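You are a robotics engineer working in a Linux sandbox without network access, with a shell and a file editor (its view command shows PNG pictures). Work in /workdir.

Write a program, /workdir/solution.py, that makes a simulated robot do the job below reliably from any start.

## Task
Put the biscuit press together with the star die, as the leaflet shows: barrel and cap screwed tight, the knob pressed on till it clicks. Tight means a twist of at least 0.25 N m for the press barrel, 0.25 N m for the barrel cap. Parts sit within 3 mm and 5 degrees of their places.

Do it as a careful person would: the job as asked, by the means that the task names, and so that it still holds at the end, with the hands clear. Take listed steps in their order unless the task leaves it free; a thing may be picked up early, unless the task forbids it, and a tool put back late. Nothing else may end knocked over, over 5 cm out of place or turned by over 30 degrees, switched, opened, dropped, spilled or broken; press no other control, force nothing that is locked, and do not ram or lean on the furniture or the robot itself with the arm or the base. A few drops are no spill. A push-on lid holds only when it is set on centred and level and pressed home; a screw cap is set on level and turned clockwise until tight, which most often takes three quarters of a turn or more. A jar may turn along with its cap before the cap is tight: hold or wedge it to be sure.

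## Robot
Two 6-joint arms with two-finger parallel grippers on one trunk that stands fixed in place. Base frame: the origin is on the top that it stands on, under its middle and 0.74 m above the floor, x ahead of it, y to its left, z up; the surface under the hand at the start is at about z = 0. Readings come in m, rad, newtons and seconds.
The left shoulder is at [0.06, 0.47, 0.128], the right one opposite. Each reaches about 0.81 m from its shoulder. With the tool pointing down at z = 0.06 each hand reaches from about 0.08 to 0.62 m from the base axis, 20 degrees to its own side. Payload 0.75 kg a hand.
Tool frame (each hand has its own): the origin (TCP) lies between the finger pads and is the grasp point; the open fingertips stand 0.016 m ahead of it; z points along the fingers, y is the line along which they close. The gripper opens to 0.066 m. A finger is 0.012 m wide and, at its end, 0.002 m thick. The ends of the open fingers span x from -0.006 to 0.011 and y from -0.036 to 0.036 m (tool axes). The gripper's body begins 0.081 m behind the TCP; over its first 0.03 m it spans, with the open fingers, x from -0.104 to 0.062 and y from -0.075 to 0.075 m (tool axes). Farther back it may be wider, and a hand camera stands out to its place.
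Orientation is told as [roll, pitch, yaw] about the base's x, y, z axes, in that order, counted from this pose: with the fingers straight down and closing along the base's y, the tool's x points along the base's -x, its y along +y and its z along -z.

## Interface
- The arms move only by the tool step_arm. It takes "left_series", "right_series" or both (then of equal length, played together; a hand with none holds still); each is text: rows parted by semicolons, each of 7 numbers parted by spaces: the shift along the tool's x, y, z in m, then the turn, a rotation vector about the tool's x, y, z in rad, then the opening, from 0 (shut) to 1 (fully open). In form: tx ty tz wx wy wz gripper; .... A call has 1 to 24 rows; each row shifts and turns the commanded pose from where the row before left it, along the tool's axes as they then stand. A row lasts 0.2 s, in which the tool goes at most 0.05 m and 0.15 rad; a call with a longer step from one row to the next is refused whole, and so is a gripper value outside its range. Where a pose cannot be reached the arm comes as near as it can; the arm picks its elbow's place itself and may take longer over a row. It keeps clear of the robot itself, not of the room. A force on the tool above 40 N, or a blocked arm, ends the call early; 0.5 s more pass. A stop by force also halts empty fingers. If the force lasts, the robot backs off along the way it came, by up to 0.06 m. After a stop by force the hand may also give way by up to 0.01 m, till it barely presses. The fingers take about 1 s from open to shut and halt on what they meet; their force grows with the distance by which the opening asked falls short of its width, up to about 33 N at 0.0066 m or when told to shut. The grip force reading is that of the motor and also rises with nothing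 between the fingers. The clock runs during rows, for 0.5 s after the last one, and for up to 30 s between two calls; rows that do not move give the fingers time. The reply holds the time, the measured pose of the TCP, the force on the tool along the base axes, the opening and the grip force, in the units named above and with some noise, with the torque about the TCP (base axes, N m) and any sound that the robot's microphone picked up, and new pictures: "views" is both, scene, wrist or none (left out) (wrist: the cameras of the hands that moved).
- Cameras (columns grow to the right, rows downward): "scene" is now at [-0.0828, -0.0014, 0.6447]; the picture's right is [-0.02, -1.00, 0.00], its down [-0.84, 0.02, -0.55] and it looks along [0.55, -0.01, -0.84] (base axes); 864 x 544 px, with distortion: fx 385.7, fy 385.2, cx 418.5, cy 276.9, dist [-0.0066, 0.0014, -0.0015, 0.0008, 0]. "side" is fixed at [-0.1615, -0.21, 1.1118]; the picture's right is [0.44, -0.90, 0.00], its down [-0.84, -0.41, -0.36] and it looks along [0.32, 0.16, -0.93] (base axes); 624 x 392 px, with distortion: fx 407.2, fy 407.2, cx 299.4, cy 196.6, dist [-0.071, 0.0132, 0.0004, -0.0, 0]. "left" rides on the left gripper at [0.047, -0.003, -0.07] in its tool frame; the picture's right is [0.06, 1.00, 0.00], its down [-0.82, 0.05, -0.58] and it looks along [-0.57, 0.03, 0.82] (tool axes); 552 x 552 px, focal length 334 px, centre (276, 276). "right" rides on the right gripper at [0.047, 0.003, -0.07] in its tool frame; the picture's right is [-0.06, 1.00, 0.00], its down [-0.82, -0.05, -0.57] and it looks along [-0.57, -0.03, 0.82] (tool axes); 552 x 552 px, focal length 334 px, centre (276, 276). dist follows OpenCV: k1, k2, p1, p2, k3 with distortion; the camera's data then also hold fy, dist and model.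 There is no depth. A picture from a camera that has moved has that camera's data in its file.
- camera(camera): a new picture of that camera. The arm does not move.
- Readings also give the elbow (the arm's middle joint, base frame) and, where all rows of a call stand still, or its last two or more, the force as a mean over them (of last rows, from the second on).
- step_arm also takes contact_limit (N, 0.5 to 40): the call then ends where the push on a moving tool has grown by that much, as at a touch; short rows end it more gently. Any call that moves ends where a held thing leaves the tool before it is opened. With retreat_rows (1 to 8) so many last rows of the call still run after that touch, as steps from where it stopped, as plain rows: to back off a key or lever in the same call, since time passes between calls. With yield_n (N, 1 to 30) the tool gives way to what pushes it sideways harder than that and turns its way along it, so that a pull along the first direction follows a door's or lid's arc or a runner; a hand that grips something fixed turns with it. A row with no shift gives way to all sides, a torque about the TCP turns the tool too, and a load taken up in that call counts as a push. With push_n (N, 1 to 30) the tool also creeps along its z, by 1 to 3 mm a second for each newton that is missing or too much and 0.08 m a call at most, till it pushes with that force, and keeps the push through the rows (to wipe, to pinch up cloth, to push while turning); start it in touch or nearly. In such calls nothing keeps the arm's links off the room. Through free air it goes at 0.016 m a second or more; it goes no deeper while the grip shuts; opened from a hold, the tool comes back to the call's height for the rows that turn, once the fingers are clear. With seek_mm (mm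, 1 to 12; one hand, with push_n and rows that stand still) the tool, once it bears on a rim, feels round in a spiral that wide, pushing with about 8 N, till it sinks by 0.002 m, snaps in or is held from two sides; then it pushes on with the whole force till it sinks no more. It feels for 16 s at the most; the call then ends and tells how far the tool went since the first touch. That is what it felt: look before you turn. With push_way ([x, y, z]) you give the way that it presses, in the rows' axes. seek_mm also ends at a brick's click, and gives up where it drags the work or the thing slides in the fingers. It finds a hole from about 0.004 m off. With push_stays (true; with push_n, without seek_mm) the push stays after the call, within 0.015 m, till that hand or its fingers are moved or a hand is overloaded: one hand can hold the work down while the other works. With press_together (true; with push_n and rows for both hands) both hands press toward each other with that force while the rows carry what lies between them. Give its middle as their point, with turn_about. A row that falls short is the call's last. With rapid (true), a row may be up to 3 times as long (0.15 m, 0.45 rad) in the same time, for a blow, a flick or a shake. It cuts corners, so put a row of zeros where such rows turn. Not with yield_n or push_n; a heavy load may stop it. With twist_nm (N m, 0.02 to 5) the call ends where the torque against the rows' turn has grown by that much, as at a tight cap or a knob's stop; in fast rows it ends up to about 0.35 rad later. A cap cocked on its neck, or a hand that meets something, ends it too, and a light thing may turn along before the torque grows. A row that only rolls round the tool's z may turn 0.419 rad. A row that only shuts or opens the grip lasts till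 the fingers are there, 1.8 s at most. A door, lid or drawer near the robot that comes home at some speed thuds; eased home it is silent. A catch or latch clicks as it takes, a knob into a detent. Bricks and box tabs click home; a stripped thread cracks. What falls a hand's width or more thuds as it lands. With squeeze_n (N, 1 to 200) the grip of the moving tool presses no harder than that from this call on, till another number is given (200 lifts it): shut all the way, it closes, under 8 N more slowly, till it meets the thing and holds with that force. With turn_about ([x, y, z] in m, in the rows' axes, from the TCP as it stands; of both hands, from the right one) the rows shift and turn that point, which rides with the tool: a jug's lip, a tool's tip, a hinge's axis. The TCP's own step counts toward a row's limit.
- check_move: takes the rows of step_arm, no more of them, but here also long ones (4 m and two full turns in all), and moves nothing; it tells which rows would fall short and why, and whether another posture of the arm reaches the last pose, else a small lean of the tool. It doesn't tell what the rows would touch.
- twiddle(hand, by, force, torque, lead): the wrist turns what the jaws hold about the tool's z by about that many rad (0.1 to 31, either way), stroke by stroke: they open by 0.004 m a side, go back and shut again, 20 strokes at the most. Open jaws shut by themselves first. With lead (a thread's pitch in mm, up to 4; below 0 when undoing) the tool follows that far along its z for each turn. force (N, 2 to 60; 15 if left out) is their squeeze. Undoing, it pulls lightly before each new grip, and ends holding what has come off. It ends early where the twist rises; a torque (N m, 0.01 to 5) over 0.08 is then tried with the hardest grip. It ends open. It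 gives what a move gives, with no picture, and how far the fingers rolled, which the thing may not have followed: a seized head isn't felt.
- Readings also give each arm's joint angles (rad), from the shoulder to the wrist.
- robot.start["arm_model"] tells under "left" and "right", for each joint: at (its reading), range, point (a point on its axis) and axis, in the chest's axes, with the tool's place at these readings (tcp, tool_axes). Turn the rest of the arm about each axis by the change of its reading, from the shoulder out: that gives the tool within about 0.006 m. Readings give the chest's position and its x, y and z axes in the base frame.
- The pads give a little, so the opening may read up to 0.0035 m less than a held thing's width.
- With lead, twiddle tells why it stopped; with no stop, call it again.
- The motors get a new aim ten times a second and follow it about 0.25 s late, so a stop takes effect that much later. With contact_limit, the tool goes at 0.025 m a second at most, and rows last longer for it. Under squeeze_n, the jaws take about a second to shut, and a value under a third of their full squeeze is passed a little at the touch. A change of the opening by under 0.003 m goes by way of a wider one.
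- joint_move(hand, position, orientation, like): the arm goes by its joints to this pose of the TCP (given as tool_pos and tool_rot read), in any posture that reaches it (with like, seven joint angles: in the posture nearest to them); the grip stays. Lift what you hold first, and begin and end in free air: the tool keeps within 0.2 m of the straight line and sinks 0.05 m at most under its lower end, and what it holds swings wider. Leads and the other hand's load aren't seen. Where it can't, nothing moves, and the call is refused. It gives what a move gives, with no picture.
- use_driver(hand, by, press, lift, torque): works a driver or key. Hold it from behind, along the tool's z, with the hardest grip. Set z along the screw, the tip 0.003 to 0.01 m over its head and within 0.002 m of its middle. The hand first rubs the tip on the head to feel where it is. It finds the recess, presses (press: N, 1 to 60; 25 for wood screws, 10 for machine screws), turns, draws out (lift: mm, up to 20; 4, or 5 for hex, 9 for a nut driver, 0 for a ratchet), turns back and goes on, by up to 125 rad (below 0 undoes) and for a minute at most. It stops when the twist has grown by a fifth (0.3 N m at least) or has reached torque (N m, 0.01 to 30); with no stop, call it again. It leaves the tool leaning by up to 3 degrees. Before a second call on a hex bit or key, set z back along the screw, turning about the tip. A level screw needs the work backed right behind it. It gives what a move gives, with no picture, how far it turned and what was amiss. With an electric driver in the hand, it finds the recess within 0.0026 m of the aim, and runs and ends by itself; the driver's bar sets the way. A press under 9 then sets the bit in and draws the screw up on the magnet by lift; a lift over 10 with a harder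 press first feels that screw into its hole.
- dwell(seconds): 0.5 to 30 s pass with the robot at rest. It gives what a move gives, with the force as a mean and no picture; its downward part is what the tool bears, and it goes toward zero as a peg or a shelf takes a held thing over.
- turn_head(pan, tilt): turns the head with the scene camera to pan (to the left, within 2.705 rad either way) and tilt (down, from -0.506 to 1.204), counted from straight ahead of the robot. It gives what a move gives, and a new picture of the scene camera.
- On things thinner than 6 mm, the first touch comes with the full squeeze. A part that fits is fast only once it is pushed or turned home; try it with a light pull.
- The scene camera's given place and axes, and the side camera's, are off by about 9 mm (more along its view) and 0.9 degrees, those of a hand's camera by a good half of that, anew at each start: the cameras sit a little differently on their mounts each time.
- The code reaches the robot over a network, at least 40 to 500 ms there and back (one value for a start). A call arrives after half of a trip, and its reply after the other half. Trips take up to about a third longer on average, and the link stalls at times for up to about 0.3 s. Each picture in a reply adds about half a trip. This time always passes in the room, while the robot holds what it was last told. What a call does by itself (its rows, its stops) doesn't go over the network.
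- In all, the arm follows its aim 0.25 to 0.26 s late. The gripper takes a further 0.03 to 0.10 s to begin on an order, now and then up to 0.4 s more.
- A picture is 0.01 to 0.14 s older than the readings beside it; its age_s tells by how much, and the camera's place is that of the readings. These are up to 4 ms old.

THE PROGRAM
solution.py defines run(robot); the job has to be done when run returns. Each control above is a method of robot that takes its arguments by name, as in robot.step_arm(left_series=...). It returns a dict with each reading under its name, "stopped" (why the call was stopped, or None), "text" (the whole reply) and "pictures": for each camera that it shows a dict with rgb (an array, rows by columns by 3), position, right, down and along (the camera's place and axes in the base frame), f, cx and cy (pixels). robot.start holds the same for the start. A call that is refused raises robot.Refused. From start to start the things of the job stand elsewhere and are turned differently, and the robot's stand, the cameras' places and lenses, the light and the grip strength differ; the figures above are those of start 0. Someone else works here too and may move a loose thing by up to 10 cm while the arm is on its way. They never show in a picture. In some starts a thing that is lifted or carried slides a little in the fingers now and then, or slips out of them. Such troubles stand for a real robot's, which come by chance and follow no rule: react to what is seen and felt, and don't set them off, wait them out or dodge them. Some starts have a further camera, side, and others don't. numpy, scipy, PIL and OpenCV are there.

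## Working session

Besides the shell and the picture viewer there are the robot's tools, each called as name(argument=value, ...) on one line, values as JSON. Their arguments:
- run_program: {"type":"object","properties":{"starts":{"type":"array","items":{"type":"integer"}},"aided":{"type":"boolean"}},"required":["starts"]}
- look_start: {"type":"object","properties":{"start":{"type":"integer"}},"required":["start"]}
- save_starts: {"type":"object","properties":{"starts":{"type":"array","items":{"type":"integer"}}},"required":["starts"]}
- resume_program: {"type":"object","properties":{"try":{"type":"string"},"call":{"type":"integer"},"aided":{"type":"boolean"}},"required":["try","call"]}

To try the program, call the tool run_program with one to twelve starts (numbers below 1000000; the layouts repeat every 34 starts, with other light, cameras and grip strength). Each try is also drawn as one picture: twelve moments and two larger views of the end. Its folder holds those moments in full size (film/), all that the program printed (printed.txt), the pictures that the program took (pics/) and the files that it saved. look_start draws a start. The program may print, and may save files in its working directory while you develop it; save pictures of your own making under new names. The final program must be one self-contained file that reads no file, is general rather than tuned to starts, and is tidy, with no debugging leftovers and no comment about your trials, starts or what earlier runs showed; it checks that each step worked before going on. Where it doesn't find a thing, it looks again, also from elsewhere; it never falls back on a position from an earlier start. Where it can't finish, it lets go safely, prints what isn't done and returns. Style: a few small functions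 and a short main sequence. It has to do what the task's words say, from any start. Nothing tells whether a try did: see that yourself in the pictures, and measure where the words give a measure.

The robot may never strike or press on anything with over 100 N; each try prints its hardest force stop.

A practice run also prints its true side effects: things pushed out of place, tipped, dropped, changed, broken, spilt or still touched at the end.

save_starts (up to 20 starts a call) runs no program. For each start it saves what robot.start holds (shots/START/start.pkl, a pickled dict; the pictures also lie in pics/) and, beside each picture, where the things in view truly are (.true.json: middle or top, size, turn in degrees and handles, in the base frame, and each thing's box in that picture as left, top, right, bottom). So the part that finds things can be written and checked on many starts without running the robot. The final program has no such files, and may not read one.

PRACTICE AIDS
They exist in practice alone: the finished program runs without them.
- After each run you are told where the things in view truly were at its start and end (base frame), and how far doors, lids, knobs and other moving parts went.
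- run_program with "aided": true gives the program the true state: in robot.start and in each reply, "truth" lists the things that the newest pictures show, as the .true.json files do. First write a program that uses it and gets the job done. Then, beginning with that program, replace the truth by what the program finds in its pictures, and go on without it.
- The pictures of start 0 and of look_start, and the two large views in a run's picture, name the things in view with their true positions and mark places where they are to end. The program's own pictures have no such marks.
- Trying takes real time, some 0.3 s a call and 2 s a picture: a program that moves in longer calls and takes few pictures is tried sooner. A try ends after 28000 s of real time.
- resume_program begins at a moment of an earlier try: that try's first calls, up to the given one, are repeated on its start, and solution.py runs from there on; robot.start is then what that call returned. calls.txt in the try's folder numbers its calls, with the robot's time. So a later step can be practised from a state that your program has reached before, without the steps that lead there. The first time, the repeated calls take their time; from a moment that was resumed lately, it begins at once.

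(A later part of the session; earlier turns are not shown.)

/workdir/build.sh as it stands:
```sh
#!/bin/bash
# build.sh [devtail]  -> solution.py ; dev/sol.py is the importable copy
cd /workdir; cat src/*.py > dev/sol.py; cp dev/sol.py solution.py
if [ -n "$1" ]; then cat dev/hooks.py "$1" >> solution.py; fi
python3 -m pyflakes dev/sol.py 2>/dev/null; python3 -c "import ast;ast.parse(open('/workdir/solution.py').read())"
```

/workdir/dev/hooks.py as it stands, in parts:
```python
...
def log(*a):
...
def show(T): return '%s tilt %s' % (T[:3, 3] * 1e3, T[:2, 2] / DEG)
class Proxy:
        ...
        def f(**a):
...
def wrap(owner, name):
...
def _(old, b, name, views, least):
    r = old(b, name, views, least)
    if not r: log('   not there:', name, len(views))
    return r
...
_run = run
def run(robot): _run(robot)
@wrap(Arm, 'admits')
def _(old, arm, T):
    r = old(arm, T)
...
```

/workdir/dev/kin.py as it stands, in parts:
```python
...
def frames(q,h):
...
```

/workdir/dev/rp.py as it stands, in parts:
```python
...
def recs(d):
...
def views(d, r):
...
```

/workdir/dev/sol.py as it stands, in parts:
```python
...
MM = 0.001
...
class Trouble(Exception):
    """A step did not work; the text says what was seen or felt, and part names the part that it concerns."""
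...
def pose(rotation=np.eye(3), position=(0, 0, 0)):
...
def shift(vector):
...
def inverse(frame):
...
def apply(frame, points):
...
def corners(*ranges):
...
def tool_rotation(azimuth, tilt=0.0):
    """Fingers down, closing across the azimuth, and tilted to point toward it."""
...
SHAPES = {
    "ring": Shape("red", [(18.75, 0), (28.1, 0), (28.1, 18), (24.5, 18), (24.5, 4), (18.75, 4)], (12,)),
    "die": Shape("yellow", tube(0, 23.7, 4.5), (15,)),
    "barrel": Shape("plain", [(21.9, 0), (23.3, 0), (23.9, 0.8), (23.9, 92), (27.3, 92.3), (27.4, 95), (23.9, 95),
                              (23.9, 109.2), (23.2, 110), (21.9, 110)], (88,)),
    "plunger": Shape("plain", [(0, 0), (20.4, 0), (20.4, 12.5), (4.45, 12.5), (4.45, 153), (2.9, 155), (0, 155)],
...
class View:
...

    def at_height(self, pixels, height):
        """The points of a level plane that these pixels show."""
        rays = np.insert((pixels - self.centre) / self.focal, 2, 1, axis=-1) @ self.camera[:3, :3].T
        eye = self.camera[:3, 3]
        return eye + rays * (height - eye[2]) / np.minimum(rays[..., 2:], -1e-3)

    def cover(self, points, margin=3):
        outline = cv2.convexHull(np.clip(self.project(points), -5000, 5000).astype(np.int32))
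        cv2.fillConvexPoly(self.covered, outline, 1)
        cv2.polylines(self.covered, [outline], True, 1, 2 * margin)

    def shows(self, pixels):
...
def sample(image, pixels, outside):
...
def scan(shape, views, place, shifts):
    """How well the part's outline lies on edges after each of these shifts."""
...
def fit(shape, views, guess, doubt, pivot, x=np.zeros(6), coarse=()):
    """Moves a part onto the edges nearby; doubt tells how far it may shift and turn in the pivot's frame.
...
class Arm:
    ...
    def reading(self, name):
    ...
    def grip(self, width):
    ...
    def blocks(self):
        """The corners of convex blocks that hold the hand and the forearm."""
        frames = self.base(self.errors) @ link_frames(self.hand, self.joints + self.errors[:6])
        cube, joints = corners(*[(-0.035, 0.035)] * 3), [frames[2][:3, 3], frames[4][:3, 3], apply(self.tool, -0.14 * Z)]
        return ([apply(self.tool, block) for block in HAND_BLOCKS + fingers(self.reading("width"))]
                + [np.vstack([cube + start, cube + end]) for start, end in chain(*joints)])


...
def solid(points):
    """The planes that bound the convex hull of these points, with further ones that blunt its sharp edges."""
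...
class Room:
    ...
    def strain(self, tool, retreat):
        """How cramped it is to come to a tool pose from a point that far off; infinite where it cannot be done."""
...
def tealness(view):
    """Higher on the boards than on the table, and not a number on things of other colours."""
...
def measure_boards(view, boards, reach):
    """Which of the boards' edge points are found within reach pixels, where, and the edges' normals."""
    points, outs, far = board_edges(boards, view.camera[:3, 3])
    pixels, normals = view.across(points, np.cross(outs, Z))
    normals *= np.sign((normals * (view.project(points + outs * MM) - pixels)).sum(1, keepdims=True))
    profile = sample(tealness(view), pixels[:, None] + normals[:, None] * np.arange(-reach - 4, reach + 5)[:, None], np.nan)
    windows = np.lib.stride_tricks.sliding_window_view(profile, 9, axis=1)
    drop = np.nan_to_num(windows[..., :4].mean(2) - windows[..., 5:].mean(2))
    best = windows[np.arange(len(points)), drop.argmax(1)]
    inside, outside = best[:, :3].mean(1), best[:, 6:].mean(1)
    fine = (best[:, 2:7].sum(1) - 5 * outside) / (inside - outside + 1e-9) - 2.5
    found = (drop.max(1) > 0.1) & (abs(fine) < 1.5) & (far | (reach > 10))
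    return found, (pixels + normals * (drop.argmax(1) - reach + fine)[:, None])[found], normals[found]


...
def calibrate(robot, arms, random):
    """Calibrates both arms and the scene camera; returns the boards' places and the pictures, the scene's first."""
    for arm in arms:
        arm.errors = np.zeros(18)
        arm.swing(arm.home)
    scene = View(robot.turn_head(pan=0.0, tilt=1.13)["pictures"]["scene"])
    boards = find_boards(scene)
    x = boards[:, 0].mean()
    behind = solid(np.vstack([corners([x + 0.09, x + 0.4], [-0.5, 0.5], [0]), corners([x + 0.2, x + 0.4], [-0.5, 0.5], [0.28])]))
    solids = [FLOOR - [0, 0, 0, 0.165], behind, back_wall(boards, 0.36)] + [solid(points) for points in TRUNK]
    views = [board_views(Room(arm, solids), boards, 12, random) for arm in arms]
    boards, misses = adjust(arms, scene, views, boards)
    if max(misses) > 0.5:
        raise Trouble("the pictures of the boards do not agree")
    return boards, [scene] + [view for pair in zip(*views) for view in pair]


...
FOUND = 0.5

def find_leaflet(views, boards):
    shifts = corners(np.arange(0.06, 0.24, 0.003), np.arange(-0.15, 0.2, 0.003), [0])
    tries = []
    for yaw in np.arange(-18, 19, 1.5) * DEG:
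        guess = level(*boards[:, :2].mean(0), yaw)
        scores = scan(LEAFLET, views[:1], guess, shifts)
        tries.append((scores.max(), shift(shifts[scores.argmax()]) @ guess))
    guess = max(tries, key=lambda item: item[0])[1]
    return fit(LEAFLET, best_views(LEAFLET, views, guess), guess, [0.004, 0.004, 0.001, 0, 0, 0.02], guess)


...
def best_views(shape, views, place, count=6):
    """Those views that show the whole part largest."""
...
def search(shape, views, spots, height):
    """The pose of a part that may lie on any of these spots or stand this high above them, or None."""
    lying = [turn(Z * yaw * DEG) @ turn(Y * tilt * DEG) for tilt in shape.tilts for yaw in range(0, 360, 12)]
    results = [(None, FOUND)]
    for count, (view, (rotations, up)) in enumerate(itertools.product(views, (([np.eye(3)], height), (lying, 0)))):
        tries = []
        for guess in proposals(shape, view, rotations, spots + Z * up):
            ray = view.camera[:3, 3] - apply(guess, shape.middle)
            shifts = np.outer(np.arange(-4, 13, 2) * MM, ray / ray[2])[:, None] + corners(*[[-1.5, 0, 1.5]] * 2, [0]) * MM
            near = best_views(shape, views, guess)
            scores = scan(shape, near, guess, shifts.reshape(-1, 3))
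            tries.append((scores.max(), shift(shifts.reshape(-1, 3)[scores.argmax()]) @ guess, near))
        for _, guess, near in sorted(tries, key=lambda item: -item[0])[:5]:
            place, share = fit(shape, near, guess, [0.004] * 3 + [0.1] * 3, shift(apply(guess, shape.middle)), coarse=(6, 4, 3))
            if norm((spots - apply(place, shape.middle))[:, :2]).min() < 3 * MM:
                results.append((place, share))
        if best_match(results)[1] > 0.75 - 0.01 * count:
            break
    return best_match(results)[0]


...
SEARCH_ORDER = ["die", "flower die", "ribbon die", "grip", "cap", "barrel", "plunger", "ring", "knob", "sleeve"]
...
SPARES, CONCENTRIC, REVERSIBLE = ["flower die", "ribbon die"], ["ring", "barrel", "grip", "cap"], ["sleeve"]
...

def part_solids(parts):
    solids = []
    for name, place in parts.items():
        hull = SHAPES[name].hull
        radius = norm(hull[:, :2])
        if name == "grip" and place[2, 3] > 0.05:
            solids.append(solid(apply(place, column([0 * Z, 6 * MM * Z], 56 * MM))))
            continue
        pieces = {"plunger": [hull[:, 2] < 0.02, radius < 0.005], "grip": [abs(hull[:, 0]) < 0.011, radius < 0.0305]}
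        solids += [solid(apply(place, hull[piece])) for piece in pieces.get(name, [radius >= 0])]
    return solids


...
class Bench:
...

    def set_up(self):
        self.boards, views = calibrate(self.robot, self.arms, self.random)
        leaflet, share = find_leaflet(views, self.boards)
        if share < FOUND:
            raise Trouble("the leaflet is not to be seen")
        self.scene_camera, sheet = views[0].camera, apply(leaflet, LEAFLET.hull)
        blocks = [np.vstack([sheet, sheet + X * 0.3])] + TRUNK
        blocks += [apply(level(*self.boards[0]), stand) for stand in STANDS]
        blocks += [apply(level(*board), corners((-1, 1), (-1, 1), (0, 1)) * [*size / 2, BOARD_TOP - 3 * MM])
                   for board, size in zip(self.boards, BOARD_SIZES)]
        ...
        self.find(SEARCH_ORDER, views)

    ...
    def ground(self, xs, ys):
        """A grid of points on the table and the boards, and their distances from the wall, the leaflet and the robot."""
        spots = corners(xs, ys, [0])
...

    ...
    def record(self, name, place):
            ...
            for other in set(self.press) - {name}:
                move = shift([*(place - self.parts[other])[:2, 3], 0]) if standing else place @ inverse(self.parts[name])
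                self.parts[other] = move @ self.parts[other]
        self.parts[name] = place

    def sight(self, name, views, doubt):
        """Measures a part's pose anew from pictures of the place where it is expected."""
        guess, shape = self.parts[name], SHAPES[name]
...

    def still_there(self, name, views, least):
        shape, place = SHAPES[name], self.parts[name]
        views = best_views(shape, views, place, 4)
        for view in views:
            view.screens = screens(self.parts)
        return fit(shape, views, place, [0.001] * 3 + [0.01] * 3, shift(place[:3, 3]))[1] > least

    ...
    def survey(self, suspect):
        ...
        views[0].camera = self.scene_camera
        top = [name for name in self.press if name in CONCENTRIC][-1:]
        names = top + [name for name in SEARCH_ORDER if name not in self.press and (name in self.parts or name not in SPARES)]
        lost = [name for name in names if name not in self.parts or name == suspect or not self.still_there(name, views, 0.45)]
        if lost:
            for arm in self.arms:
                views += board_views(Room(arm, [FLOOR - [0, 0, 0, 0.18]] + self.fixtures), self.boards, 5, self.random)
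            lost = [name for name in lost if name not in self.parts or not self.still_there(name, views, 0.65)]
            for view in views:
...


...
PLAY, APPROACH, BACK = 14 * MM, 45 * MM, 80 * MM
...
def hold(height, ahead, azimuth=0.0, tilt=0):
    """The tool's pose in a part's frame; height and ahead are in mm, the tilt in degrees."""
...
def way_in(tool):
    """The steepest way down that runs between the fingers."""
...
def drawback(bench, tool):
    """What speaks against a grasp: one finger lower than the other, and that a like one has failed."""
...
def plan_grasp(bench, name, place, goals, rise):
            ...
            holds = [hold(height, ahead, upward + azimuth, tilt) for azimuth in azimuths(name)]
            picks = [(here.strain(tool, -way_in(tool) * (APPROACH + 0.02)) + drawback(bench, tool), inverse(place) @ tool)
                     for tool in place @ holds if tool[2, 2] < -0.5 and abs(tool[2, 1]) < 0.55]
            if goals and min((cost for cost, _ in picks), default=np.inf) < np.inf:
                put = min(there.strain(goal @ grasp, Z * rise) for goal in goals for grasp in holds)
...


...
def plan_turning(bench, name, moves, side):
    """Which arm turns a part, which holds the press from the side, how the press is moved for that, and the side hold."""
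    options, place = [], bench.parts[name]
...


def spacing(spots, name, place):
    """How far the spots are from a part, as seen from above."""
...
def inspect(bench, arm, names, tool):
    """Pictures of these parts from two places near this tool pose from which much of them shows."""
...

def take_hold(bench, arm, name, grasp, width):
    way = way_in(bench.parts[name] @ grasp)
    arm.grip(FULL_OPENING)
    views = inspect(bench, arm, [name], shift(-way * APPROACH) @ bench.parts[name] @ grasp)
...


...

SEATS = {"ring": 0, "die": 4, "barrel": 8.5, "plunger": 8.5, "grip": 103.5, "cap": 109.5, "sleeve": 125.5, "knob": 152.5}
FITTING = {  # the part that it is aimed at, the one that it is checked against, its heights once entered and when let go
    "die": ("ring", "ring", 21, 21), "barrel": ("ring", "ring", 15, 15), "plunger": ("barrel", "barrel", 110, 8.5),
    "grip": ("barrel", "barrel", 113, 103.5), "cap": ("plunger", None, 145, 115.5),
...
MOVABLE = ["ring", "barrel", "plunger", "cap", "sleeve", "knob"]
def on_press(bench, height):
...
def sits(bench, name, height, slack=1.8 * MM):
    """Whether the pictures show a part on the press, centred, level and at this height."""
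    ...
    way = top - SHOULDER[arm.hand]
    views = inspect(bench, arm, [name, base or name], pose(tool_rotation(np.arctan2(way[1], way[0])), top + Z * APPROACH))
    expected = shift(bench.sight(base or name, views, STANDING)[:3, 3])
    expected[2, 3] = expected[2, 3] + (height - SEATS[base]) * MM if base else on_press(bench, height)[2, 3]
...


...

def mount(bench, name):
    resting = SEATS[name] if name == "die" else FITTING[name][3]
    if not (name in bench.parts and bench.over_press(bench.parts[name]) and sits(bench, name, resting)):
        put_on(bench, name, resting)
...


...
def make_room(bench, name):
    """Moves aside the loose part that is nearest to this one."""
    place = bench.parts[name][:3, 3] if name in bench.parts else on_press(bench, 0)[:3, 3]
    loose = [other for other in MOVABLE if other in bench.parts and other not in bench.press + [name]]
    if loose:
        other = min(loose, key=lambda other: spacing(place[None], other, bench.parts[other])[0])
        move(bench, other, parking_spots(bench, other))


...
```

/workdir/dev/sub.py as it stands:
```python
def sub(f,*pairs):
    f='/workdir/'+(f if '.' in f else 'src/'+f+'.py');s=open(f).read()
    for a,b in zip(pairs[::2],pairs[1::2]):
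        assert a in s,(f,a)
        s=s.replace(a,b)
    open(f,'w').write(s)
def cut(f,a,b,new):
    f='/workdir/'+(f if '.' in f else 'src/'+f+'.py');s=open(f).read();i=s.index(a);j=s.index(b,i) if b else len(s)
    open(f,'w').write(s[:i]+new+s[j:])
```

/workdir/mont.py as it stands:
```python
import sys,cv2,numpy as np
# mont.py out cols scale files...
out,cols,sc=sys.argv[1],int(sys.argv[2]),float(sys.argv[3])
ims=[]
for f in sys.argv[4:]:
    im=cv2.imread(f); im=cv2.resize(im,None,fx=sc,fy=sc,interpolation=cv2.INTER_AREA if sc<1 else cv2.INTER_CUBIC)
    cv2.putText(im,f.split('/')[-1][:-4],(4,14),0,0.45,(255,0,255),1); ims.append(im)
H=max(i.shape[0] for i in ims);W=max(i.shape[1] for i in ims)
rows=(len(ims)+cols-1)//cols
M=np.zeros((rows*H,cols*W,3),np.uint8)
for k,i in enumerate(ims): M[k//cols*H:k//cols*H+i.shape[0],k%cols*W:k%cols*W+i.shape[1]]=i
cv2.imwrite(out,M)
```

```bash
cd /workdir && python3 mont.py v/a.jpg 1 0.8 runs/048_start77/o0957_knob_sigh.jpg runs/046_start51/o0617_cap_sigh.jpg runs/044_start38/o0611_cap_sigh.jpg; grep -A3 ' 611 .*sight cap' runs/044_start38/log.txt | cut -c1-160; grep -B3 -A3 'did not close on the sleeve' runs/046_start42/log.txt runs/044_start48/log.txt | cut -c1-200
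```

```text
 611  810     sight cap [188.5 193.6   7. ] tilt [-15.    0.2] moved [0.4 0.4 0.2] share 0.64 0.64 0.64 0.64
 628  829     creep left left -1.1 miss [-0.1 -0.3  1.1] calls 12 F [ 0.8 -2.6  4.4] q [-1.2  0.1  2.2  0.   0.9  2.1]
 629  831     grip left w 54.9 gf 33.1 moved [-0.1  0.1 -0.6] F [-0.3  0.3  8.3]
 632  834     measure cap [186.5 197.4  44.6] tilt [-14.1  -2. ] moved [ 0.1  0.5 -0. ] share 0.67 0.67 0.68 0.68
runs/046_start42/log.txt- 896 1350     sight sleeve [ 314.3 -186.6    0.6] tilt [-0.2 -0.4] moved [ 0.1 -0.3  0.3] share 0.96 
runs/046_start42/log.txt- 912 1370     creep right left 0.2 miss [ 0.  -0.2 -0.2] calls 11 F [1.3 1.1 3.5] q [ 0.8  0.3  1.9  0.   0.9 -0.7]
runs/046_start42/log.txt- 913 1372     grip right w 0.0 gf 25.3 moved [ 0.2  0.1 -0.8] F [0.8 1.7 2.8]
runs/046_start42/log.txt: 913 1372 !!!! TROUBLE the fingers did not close on the sleeve ['attempt', 'mount', 'put_on', 'fetch', 'take_hold', 'clasp']
runs/046_start42/log.txt- 914 1373     grip right w 14.3 gf 0.0 moved [ 0.8 -0.8 -0.2] F [1.2 0.9 3. ]
runs/046_start42/log.txt- 915 1374     route m 0.015 1 ends -6 165 park
runs/046_start42/log.txt- 933 1397     route m 0.015 2 ends -1 17 board_views
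--
runs/044_start48/log.txt- 905 1108     creep right left 0.9 miss [ 0.4 -0.1 -0.9] calls 11 F [-7.6 -2.5 12.2] q [ 0.9  0.1  2.5 -1.7  0.6  2.4]
runs/044_start48/log.txt- 906 1109     ease 12.2 -> 0.8 dz 0.0
runs/044_start48/log.txt- 907 1110     grip right w 0.0 gf 23.3 moved [-0.4  0.1  0. ] F [ 2.9  4.  -1.1]
runs/044_start48/log.txt: 907 1110 !!!! TROUBLE the fingers did not close on the sleeve ['put_on', 'stand_up', 'move', 'fetch', 'take_hold', 'clasp']
runs/044_start48/log.txt- 908 1111     grip right w 13.3 gf 0.1 moved [ 0.9 -2.3  0. ] F [-0.9 -2.8  1.1]
runs/044_start48/log.txt- 963 1167    not there: sleeve 11
runs/044_start48/log.txt- 963 1167    search sleeve [ 389.5 -342.8    8.7] tilt [56.4 10.1]
```

View /workdir/v/a.jpg

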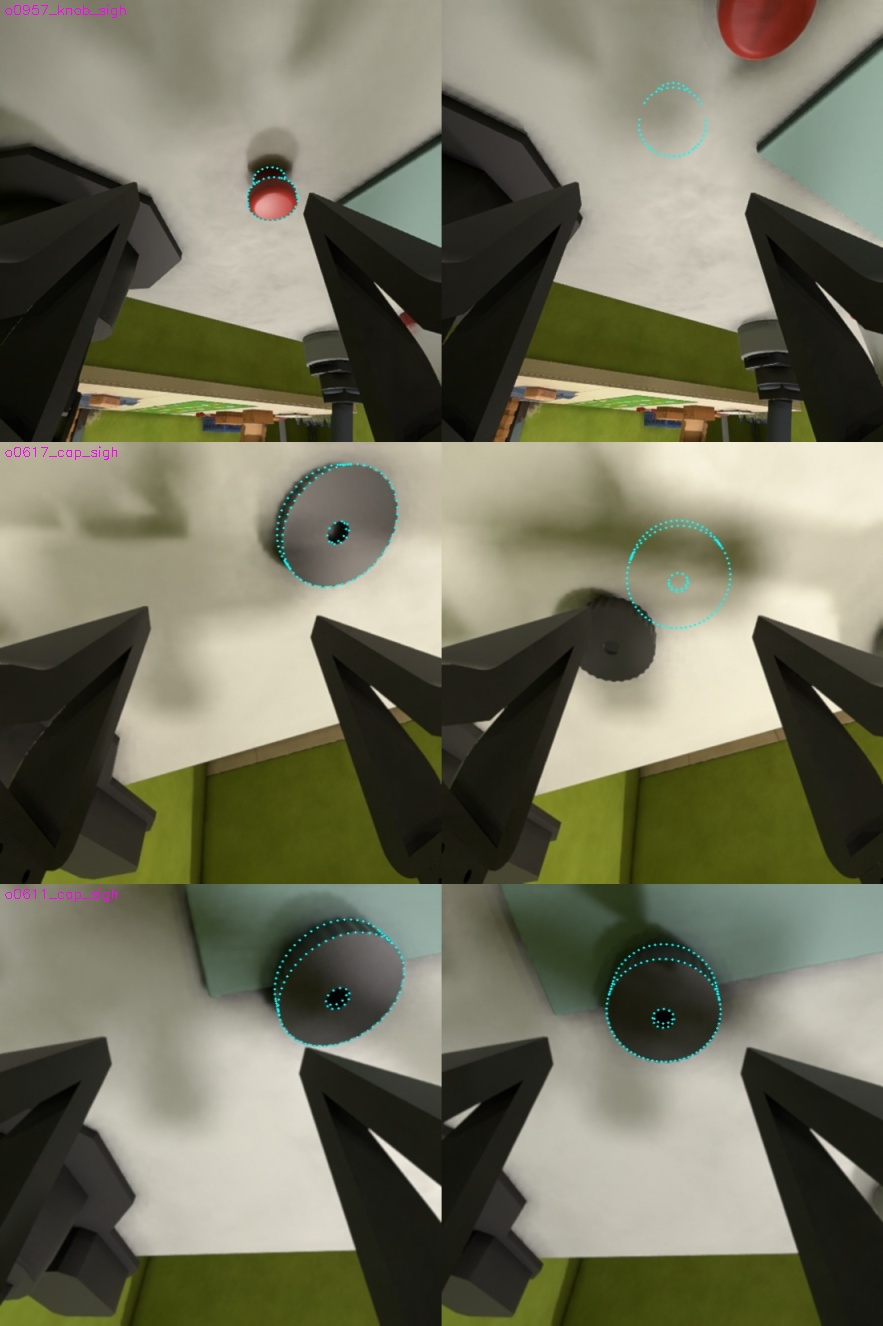

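```bash
cd /workdir && cat dev/rp.py; ls runs/048_start77/pics | head -5; du -sh runs; df -h /workdir | tail -1
```

```text
"""replay recorded locate calls"""
import sys, pickle, glob, json, numpy as np, cv2
sys.path.insert(0, '/workdir/dev')
import sol
from sol import *
np.set_printoptions(precision=1, suppress=True, linewidth=200)
TRUE = {'ring': 'die ring', 'die': 'star die', 'barrel': 'press barrel', 'plunger': 'plunger', 'grip': 'finger grip', 'cap': 'barrel cap', 'sleeve': 'stop sleeve', 'knob': 'plunger knob'}
def recs(d):
    out = []
    with open(d + '/rec.pkl', 'rb') as f:
        while True:
            try: out.append(pickle.load(f))
            except EOFError: return out
def picfile(d, n):
    return sorted((f for f in glob.glob('%s/pics/*.png' % d) if '/000_' not in f), key=lambda f: int(f.split('/')[-1].split('_')[0]))[n - 1]
def view(d, n, camera, covered=None, scr=()):
    f = picfile(d, n); j = json.load(open(f[:-4] + '.json'))
    j['rgb'] = cv2.imread(f)[..., ::-1]
    v = View(j); v.camera = camera
    if covered is not None: v.covered = np.unpackbits(covered)[:v.covered.size].reshape(v.covered.shape)
    v.screens = [(SHAPES[a], p) for a, p in scr]
    return v
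def views(d, r):
    return [view(d, *a) for a in zip(r['pics'], r['cameras'], r['covered'], r['screens'])]
def draw(vs, shape, T, T2=None):
    ims = []
    for v in vs:
        im = np.ascontiguousarray(np.clip(v.rgb, 0, 255).astype(np.uint8)[..., ::-1])
        for P, c in ((T, (255, 255, 0)), (T2, (0, 255, 255))):
            if P is not None:
                for u in v.outline(shape, P, 6)[1]: cv2.circle(im, tuple(np.round(np.clip(u, -999, 1999) * 16).astype(int)), 14, c, -1, cv2.LINE_AA, 4)
        ims.append(im)
    return np.hstack(ims)
000_left.json
000_left.png
000_right.json
000_right.png
000_scene.json
4.5G	runs
/dev/vda        252G  6.2G   75G   8% /
```

```bash
cd /workdir && export OMP_NUM_THREADS=1 OPENBLAS_NUM_THREADS=1 && cat > dev/t20.py <<'E'
from rp import *
import collections
D=collections.defaultdict(list)
for d in sorted(glob.glob('/workdir/runs/04[678]_start*')):
    for r in recs(d):
        if r['kind']=='locate' and r['who']=='sight':
            vs=views(d,r)
            s=[fit(SHAPES[r['name']],[v],r['place'],np.zeros(6),r['pivot'])[1] for v in vs]
            D[r['name']].append((s[-1],s[0],r['share'],d.split('/')[-1],r['n']))
for k,v in D.items():
    v.sort(); print(k,len(v),' | '.join('%.2f %.2f %.2f %s@%d'%x for x in v[:5]))
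E
cd dev && time python3 t20.py
```

```text
cap 283 0.18 0.82 0.50 046_start51@617 | 0.28 0.22 0.25 047_start56@973 | 0.61 0.87 0.77 048_start96@1154 | 0.64 0.76 0.71 047_start64@837 | 0.65 0.74 0.71 047_start60@882
ring 176 0.18 0.15 0.17 046_start54@181 | 0.71 0.87 0.80 046_start52@275 | 0.75 0.88 0.82 048_start100@238 | 0.75 0.77 0.80 047_start60@304 | 0.76 0.89 0.83 046_start52@208
die 50 0.70 0.82 0.77 048_start87@229 | 0.72 0.86 0.82 047_start60@233 | 0.76 0.81 0.83 046_start81@226 | 0.77 0.84 0.82 048_start80@291 | 0.78 0.82 0.83 047_start56@230
barrel 231 0.71 0.89 0.82 046_start49@566 | 0.71 0.83 0.79 046_start49@520 | 0.73 0.78 0.76 046_start44@301 | 0.73 0.86 0.80 046_start54@124 | 0.74 0.85 0.80 046_start44@247
plunger 133 0.10 0.18 0.15 046_start81@1166 | 0.60 0.72 0.71 046_start44@997 | 0.66 0.79 0.79 047_start81@1189 | 0.67 0.79 0.77 048_start91@989 | 0.68 0.81 0.82 046_start54@1141
grip 50 0.71 0.72 0.73 046_start49@646 | 0.73 0.78 0.76 046_start44@599 | 0.78 0.81 0.81 046_start44@530 | 0.78 0.85 0.82 047_start55@598 | 0.79 0.78 0.79 047_start60@603
sleeve 58 0.73 0.87 0.83 047_start60@900 | 0.78 0.92 0.87 046_start49@962 | 0.80 0.91 0.89 047_start58@888 | 0.81 0.92 0.90 047_start81@940 | 0.82 0.89 0.89 046_start49@1024
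knob 55 0.10 0.92 0.54 048_start77@957 | 0.66 0.93 0.83 047_start58@966 | 0.71 0.74 0.76 046_start42@1114 | 0.71 0.69 0.76 048_start84@1030 | 0.72 0.86 0.83 047_start81@1217
real	1m16.489s
user	1m13.707s
sys	0m1.988s
```

```bash
cd /workdir && python3 - <<'E'
import sys; sys.path.insert(0,'dev')
from sub import *
cut('c_vision','    def at_height(','    def cover(','')
sub('h_bench','''        if share < FOUND:
            raise Trouble(f"the {name} is not where it was expected", name)''','''        if share < FOUND or fit(shape, views[-1:], place, np.zeros(6), place)[1] < FOUND - 0.1:
            raise Trouble(f"the {name} is not where it was expected", name)''',
'"""Measures a part\'s pose anew from pictures of the place where it is expected."""','"""Measures a part\'s pose anew from pictures of its place; the newest one must still show it there."""',
'"""A grid of points on the table and the boards, and their distances from the wall, the leaflet and the robot."""',
'"""A grid of points on the table and the boards, and how far they are from the wall, leaflet and robot."""',
'''                move = shift([*(place - self.parts[other])[:2, 3], 0]) if standing else place @ inverse(self.parts[name])
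                self.parts[other] = move @ self.parts[other]''','''                slide, fall = shift([*(place - self.parts[other])[:2, 3], 0]), place @ inverse(self.parts[name])
                self.parts[other] = (slide if standing else fall) @ self.parts[other]''',
'''        top = [name for name in self.press if name in CONCENTRIC][-1:]
        names = top + [name for name in SEARCH_ORDER if name not in self.press and (name in self.parts or name not in SPARES)]
        lost = [name for name in names if name not in self.parts or name == suspect or not self.still_there(name, views, 0.45)]
''','''        top = [name for name in self.press if name in CONCENTRIC][-1:]
        loose = [name for name in SEARCH_ORDER if name not in self.press and (name in self.parts or name not in SPARES)]
        lost = [name for name in top + loose if name == suspect or not self.still_there(name, views, 0.45)]
''','''            lost = [name for name in lost if name not in self.parts or not self.still_there(name, views, 0.65)]''',
'''            lost = [name for name in lost if not self.still_there(name, views, 0.65)]''',
'''    def still_there(self, name, views, least):
        shape,''','''    def still_there(self, name, views, least):
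        """Whether at least this share of a part's outline shows where the part was last seen."""
        if name not in self.parts:
            return False
        shape,''',
'''    def set_up(self):
''','''    def set_up(self):
        """Calibrates the arms, maps the things that stay put and finds the parts."""
''','''def part_solids(parts):
''','''def part_solids(parts):
    """Convex solids that hold these parts; a finger grip that is up on the press may swing round."""
''')
sub('d_arm','''        cube, joints = corners(*[(-0.035, 0.035)] * 3), [frames[2][:3, 3], frames[4][:3, 3], apply(self.tool, -0.14 * Z)]
''','''        cube = corners(*[(-0.035, 0.035)] * 3)
        joints = [frames[2][:3, 3], frames[4][:3, 3], apply(self.tool, -0.14 * Z)]
''')
sub('f_calibrate','''    profile = sample(tealness(view), pixels[:, None] + normals[:, None] * np.arange(-reach - 4, reach + 5)[:, None], np.nan)
''','''    offsets = np.arange(-reach - 4, reach + 5)[:, None]
    profile = sample(tealness(view), pixels[:, None] + normals[:, None] * offsets, np.nan)
''','''    x = boards[:, 0].mean()
    behind = solid(np.vstack([corners([x + 0.09, x + 0.4], [-0.5, 0.5], [0]), corners([x + 0.2, x + 0.4], [-0.5, 0.5], [0.28])]))
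''','''    slope = np.vstack([corners([0.09, 0.4], [-0.5, 0.5], [0]), corners([0.2, 0.4], [-0.5, 0.5], [0.28])])
    behind = solid(slope + X * boards[:, 0].mean())
''')
sub('g_survey','''            shifts = np.outer(np.arange(-4, 13, 2) * MM, ray / ray[2])[:, None] + corners(*[[-1.5, 0, 1.5]] * 2, [0]) * MM
            near = best_views(shape, views, guess)
            scores = scan(shape, near, guess, shifts.reshape(-1, 3))
            tries.append((scores.max(), shift(shifts.reshape(-1, 3)[scores.argmax()]) @ guess, near))
''','''            shifts = corners(*[[-1.5, 0, 1.5]] * 2, np.arange(-4, 13, 2)) @ [X, Y, ray / ray[2]] * MM
            near = best_views(shape, views, guess)
            scores = scan(shape, near, guess, shifts)
            tries.append((scores.max(), shift(shifts[scores.argmax()]) @ guess, near))
''','''            place, share = fit(shape, near, guess, [0.004] * 3 + [0.1] * 3, shift(apply(guess, shape.middle)), coarse=(6, 4, 3))
''','''            middle = shift(apply(guess, shape.middle))
            place, share = fit(shape, near, guess, [0.004] * 3 + [0.1] * 3, middle, coarse=(6, 4, 3))
''','''def find_leaflet(views, boards):
''','''def find_leaflet(views, boards):
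    """The pose of the leaflet, which stands behind the boards, and the share of its outline that shows."""
''')
sub('i_plan','''            picks = [(here.strain(tool, -way_in(tool) * (APPROACH + 0.02)) + drawback(bench, tool), inverse(place) @ tool)
                     for tool in place @ holds if tool[2, 2] < -0.5 and abs(tool[2, 1]) < 0.55]
''','''            picks = [(here.strain(tool, -way_in(tool) * (APPROACH + 0.02)) + drawback(bench, tool), grasp)
                     for tool, grasp in zip(place @ holds, holds) if tool[2, 2] < -0.5 and abs(tool[2, 1]) < 0.55]
''','"""Which arm turns a part, which holds the press from the side, how the press is moved for that, and the side hold."""',
'"""Which arm turns a part, which one holds the press, how the press is moved for that, and the side hold."""')
sub('k_steps','''SEATS = {"ring": 0, "die": 4, "barrel": 8.5, "plunger": 8.5, "grip": 103.5, "cap": 109.5, "sleeve": 125.5, "knob": 152.5}
FITTING = {  # the part that it is aimed at, the one that it is checked against, its heights once entered and when let go
''','''SEATS = {  # the height of each part's lower end in the finished press, in mm
    "ring": 0, "die": 4, "barrel": 8.5, "plunger": 8.5, "grip": 103.5, "cap": 109.5, "sleeve": 125.5, "knob": 152.5}
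FITTING = {  # the parts that it is aimed at and checked against, and its heights once entered and when let go
''','''    views = inspect(bench, arm, [name, base or name], pose(tool_rotation(np.arctan2(way[1], way[0])), top + Z * APPROACH))
''','''    above = pose(tool_rotation(np.arctan2(way[1], way[0])), top + Z * APPROACH)
    views = inspect(bench, arm, [name, base or name], above)
''','''    place = bench.parts[name][:3, 3] if name in bench.parts else on_press(bench, 0)[:3, 3]
    loose = [other for other in MOVABLE if other in bench.parts and other not in bench.press + [name]]
    if loose:
        other = min(loose, key=lambda other: spacing(place[None], other, bench.parts[other])[0])
''','''    loose = [other for other in MOVABLE if other in bench.parts and other not in bench.press + [name]]
    if loose and name in bench.parts:
        other = min(loose, key=lambda other: spacing(bench.parts[name][None, :3, 3], other, bench.parts[other])[0])
''','''def mount(bench, name):
''','''def mount(bench, name):
    """Puts a part on the press, unless it is seen to be there already, and checks how it sits."""
''','''def run(robot):
''','''def run(robot):
    """Does the steps in their order, tells what is left undone, and parks the empty hands."""
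''')
sub('j_moves','''def take_hold(bench, arm, name, grasp, width):
''','''def take_hold(bench, arm, name, grasp, width):
    """Looks at a part from close by, brings the fingers round it and shuts them."""
''')
sub('dev/hooks.py',"    if not r: log('   not there:'","    if not r and name in b.parts: log('   not there:'")
E
./build.sh dev/none.py; awk 'length>120{print FILENAME":"FNR": "length}' src/*.py; cat dev/mock.py | head -80
```

```text
import sys,time,pickle;sys.path[:0]=['/workdir/dev','/workdir']
import sol;from sol import *
from lay import truth
from off import NAMES
np.set_printoptions(precision=2,suppress=True,linewidth=200)
START=pickle.load(open('/workdir/shots/0/start.pkl','rb'))
class R:
    class Refused(Exception):pass
    def __init__(s):
        s.q={h:joints_for(h,pose(DOWN,SHOULDER[h]+[.22,0,.17])) for h in SHOULDER};s.w={h:.066 for h in SHOULDER};s.n=0;s.pics=0;s.start={**s.rep(),'pictures':START['pictures']}
    def rep(s):
        s.n+=1;d={'stopped':None,'heard':'snap'}
        for h in SHOULDER: d.update({h+'_joint angles':np.insert(s.q[h]*JOINT_SIGNS[h],2,0),h+'_tool_pos':tool_pose(h,s.q[h])[:3,3],h+'_width':s.w[h],h+'_wrist_force':[0,0,0],h+'_wrist_torque':[0,0,0]})
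        return d
    def joint_move(s,hand,position,orientation,like): s.q[hand]=np.delete(like,2)*JOINT_SIGNS[hand];return s.rep()
    def dwell(s,seconds):return s.rep()
    def check_move(s,**a):return {'text':''}
    def camera(s,camera):s.pics+=1;return {'pictures':START['pictures']}
    def step_arm(s,**a):
        for h in SHOULDER:
            for r in a[h+'_series'].split(';') if h+'_series' in a else ():
                r=np.array(r.split(),float);T=tool_pose(h,s.q[h])@nudge(r[:6]);s.q[h]=joints_for(h,T,s.q[h])
                if not usable(s.q[h]) and not getattr(s,'warned',0): print('   OUT OF RANGE',s.q[h]);s.warned=1
                if r[6]>0:s.w[h]=r[6]*.066
        return s.rep()
sol.locate=lambda shape,views,guess,doubt,pivot=None:(guess,.9)
def clasp(arm,name,width): arm.robot.w[arm.hand]=width-.002;arm.grip(0)
sol.clasp=clasp
def stroke(arm):
    sol.roll(arm,.06,1.0)
    if not arm.load: B.parts['cap']=on_press(B,109.5)
    return True
sol.stroke=stroke
Bench.survey=lambda b,s=None:b.park()
Bench.find=lambda *a:None
_pg=sol.plan_grasp
def pg(b,name,at,goals,rise):
    arm,g,w=_pg(b,name,at,goals,rise);T=at@g;q=arm.solve(T)
    if sys._getframe(1).f_code.co_name!='fetch': return arm,g,w
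    LOG.append('%s:%s t%d c%.0f'%(name,arm.hand[0],round(np.arcsin(-g[2,0])/DEG),1e3*np.sort(b.room(arm,[name],min(.066,w+PLAY)).gaps(q))[1]));return arm,g,w
sol.plan_grasp=pg
_pt=sol.plan_turning
def pt(*a):
    r=_pt(*a);LOG.append('TURN '+r[0].hand[0]);return r
sol.plan_turning=pt
_tr=Room.travel
def tr(room,goal):
    try: _tr(room,goal)
    except Trouble:
        if goal is not None: print('\n  start',room.arm.joints,room.gaps(room.arm.joints).min(),'goal',goal,room.gaps(goal).min(),room.gaps(goal).argmin(),len(B.fixtures));pickle.dump((room.planes,room.firsts,room.points,room.needs,room.arm.hand,room.arm.joints,goal),open('/workdir/dev/trv.pkl','wb'))
        raise
Room.travel=tr
_rt=Room.route
def rt(room,a,b,m):
    p=_rt(room,a,b,m)
    if p and (m<.01 or len(p)>3 or min(room.clearance(a),room.clearance(b))<0): LOG.append('[m%d n%d %.0f %.0f %s]'%(m*1e3,len(p),room.clearance(a)*1e3,room.clearance(b)*1e3,sys._getframe(3).f_code.co_name))
    return p
Room.route=rt
for k in sys.argv[1:]:
    sign=-1 if k[0]=='-' else 1;T=truth(abs(int(k)));r=R();B=Bench(r);LOG=[];t0=time.time()
    if 'barrel board' not in T: T['barrel board']={'centre':np.array(T['die board']['centre'])+[0,.405,0],'yaw':T['die board']['yaw']}
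    if 'die board' not in T: T['die board']={'centre':np.array(T['barrel board']['centre'])-[0,.405,0],'yaw':T['barrel board']['yaw']}
    boards=np.array([[*T[n]['centre'][:2],(T[n]['yaw']+90)*DEG] for n in('die board','barrel board')])
    t=T.get('press leaflet',{'centre':[boards[0,0]+.24,boards[:,1].mean()+.02],'yaw':-90});L=level(*t['centre'][:2],(t['yaw']+90)*DEG)@shift([-.0965,0,0])
    sol.calibrate=lambda *a:(boards,[View(START['pictures']['scene'])]);sol.find_leaflet=lambda *a:(L,1)
    B.set_up()
    for n,m in NAMES.items():
        if n in T:
            t=T[n];Q=turn(Z*(t['yaw']+sign*90)*DEG)@turn(Y*t['tilt']*DEG);B.parts[m]=either_way(m,pose(Q,t['centre']-Q@SHAPES[m].middle))
        else: print(k,'no truth',n)
    print(k,'site',choose_site(B)*1e3,end=' ')
    try:
        for s in STEPS[1:]: attempt(B,*s[1:])
    except Trouble as e: print('FAILED',s[0],e)
    print(' | '.join(LOG),'calls',r.n,'pics',r.pics,'cpu %.0f'%(time.time()-t0),flush=True)
```

```bash
cd /workdir && cat > dev/drop.py <<'E'

# recovery test: lets chosen parts fall while they are carried
K = int(os.getcwd().split('start')[-1]); RNG = np.random.default_rng(K)
ALL = ['ring', 'die', 'barrel', 'plunger', 'grip', 'cap', 'sleeve', 'knob']
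DROP = {ALL[(K + d) % 8]: int(RNG.integers(1, 11)) for d in (0, 3, 6)}
@wrap(Arm, 'call')
def _(old, arm, control, *a, **k):
    if arm.load and arm.gripped in DROP and control in ('joint_move', 'step_arm') and arm.opening == 0:
        name = arm.gripped; DROP[name] -= 1
        if DROP[name] < 0:
            del DROP[name]; log('!!!! DROP', name, show(arm.tool @ arm.held), [f.name for f in traceback.extract_stack()[-12:-1] if f.name not in ('_', '<lambda>')])
            arm.grip(arm.reading('width') + .012); arm.grip(0)
            if control == 'step_arm': raise Trouble('the held thing left the tool')
    return old(arm, control, *a, **k)
E
./build.sh dev/drop.py; OMP_NUM_THREADS=1 python3 dev/mock.py 25 | cut -c1-400
```

```text
25 site [160.   0.   0.] Mishap: the ring is not where it was expected.
Mishap: the ring is not where it was expected.
Mishap: the ring is not where it was expected.
Mishap: the ring is not where it was expected.
Mishap: the ring is not where it was expected.
FAILED stand the ring the ring is not where it was expected
ring:l t0 c68 | ring:l t0 c45 | ring:l t0 c52 | ring:l t0 c43 | ring:l t0 c35 calls 57 pics 10 cpu 25
```

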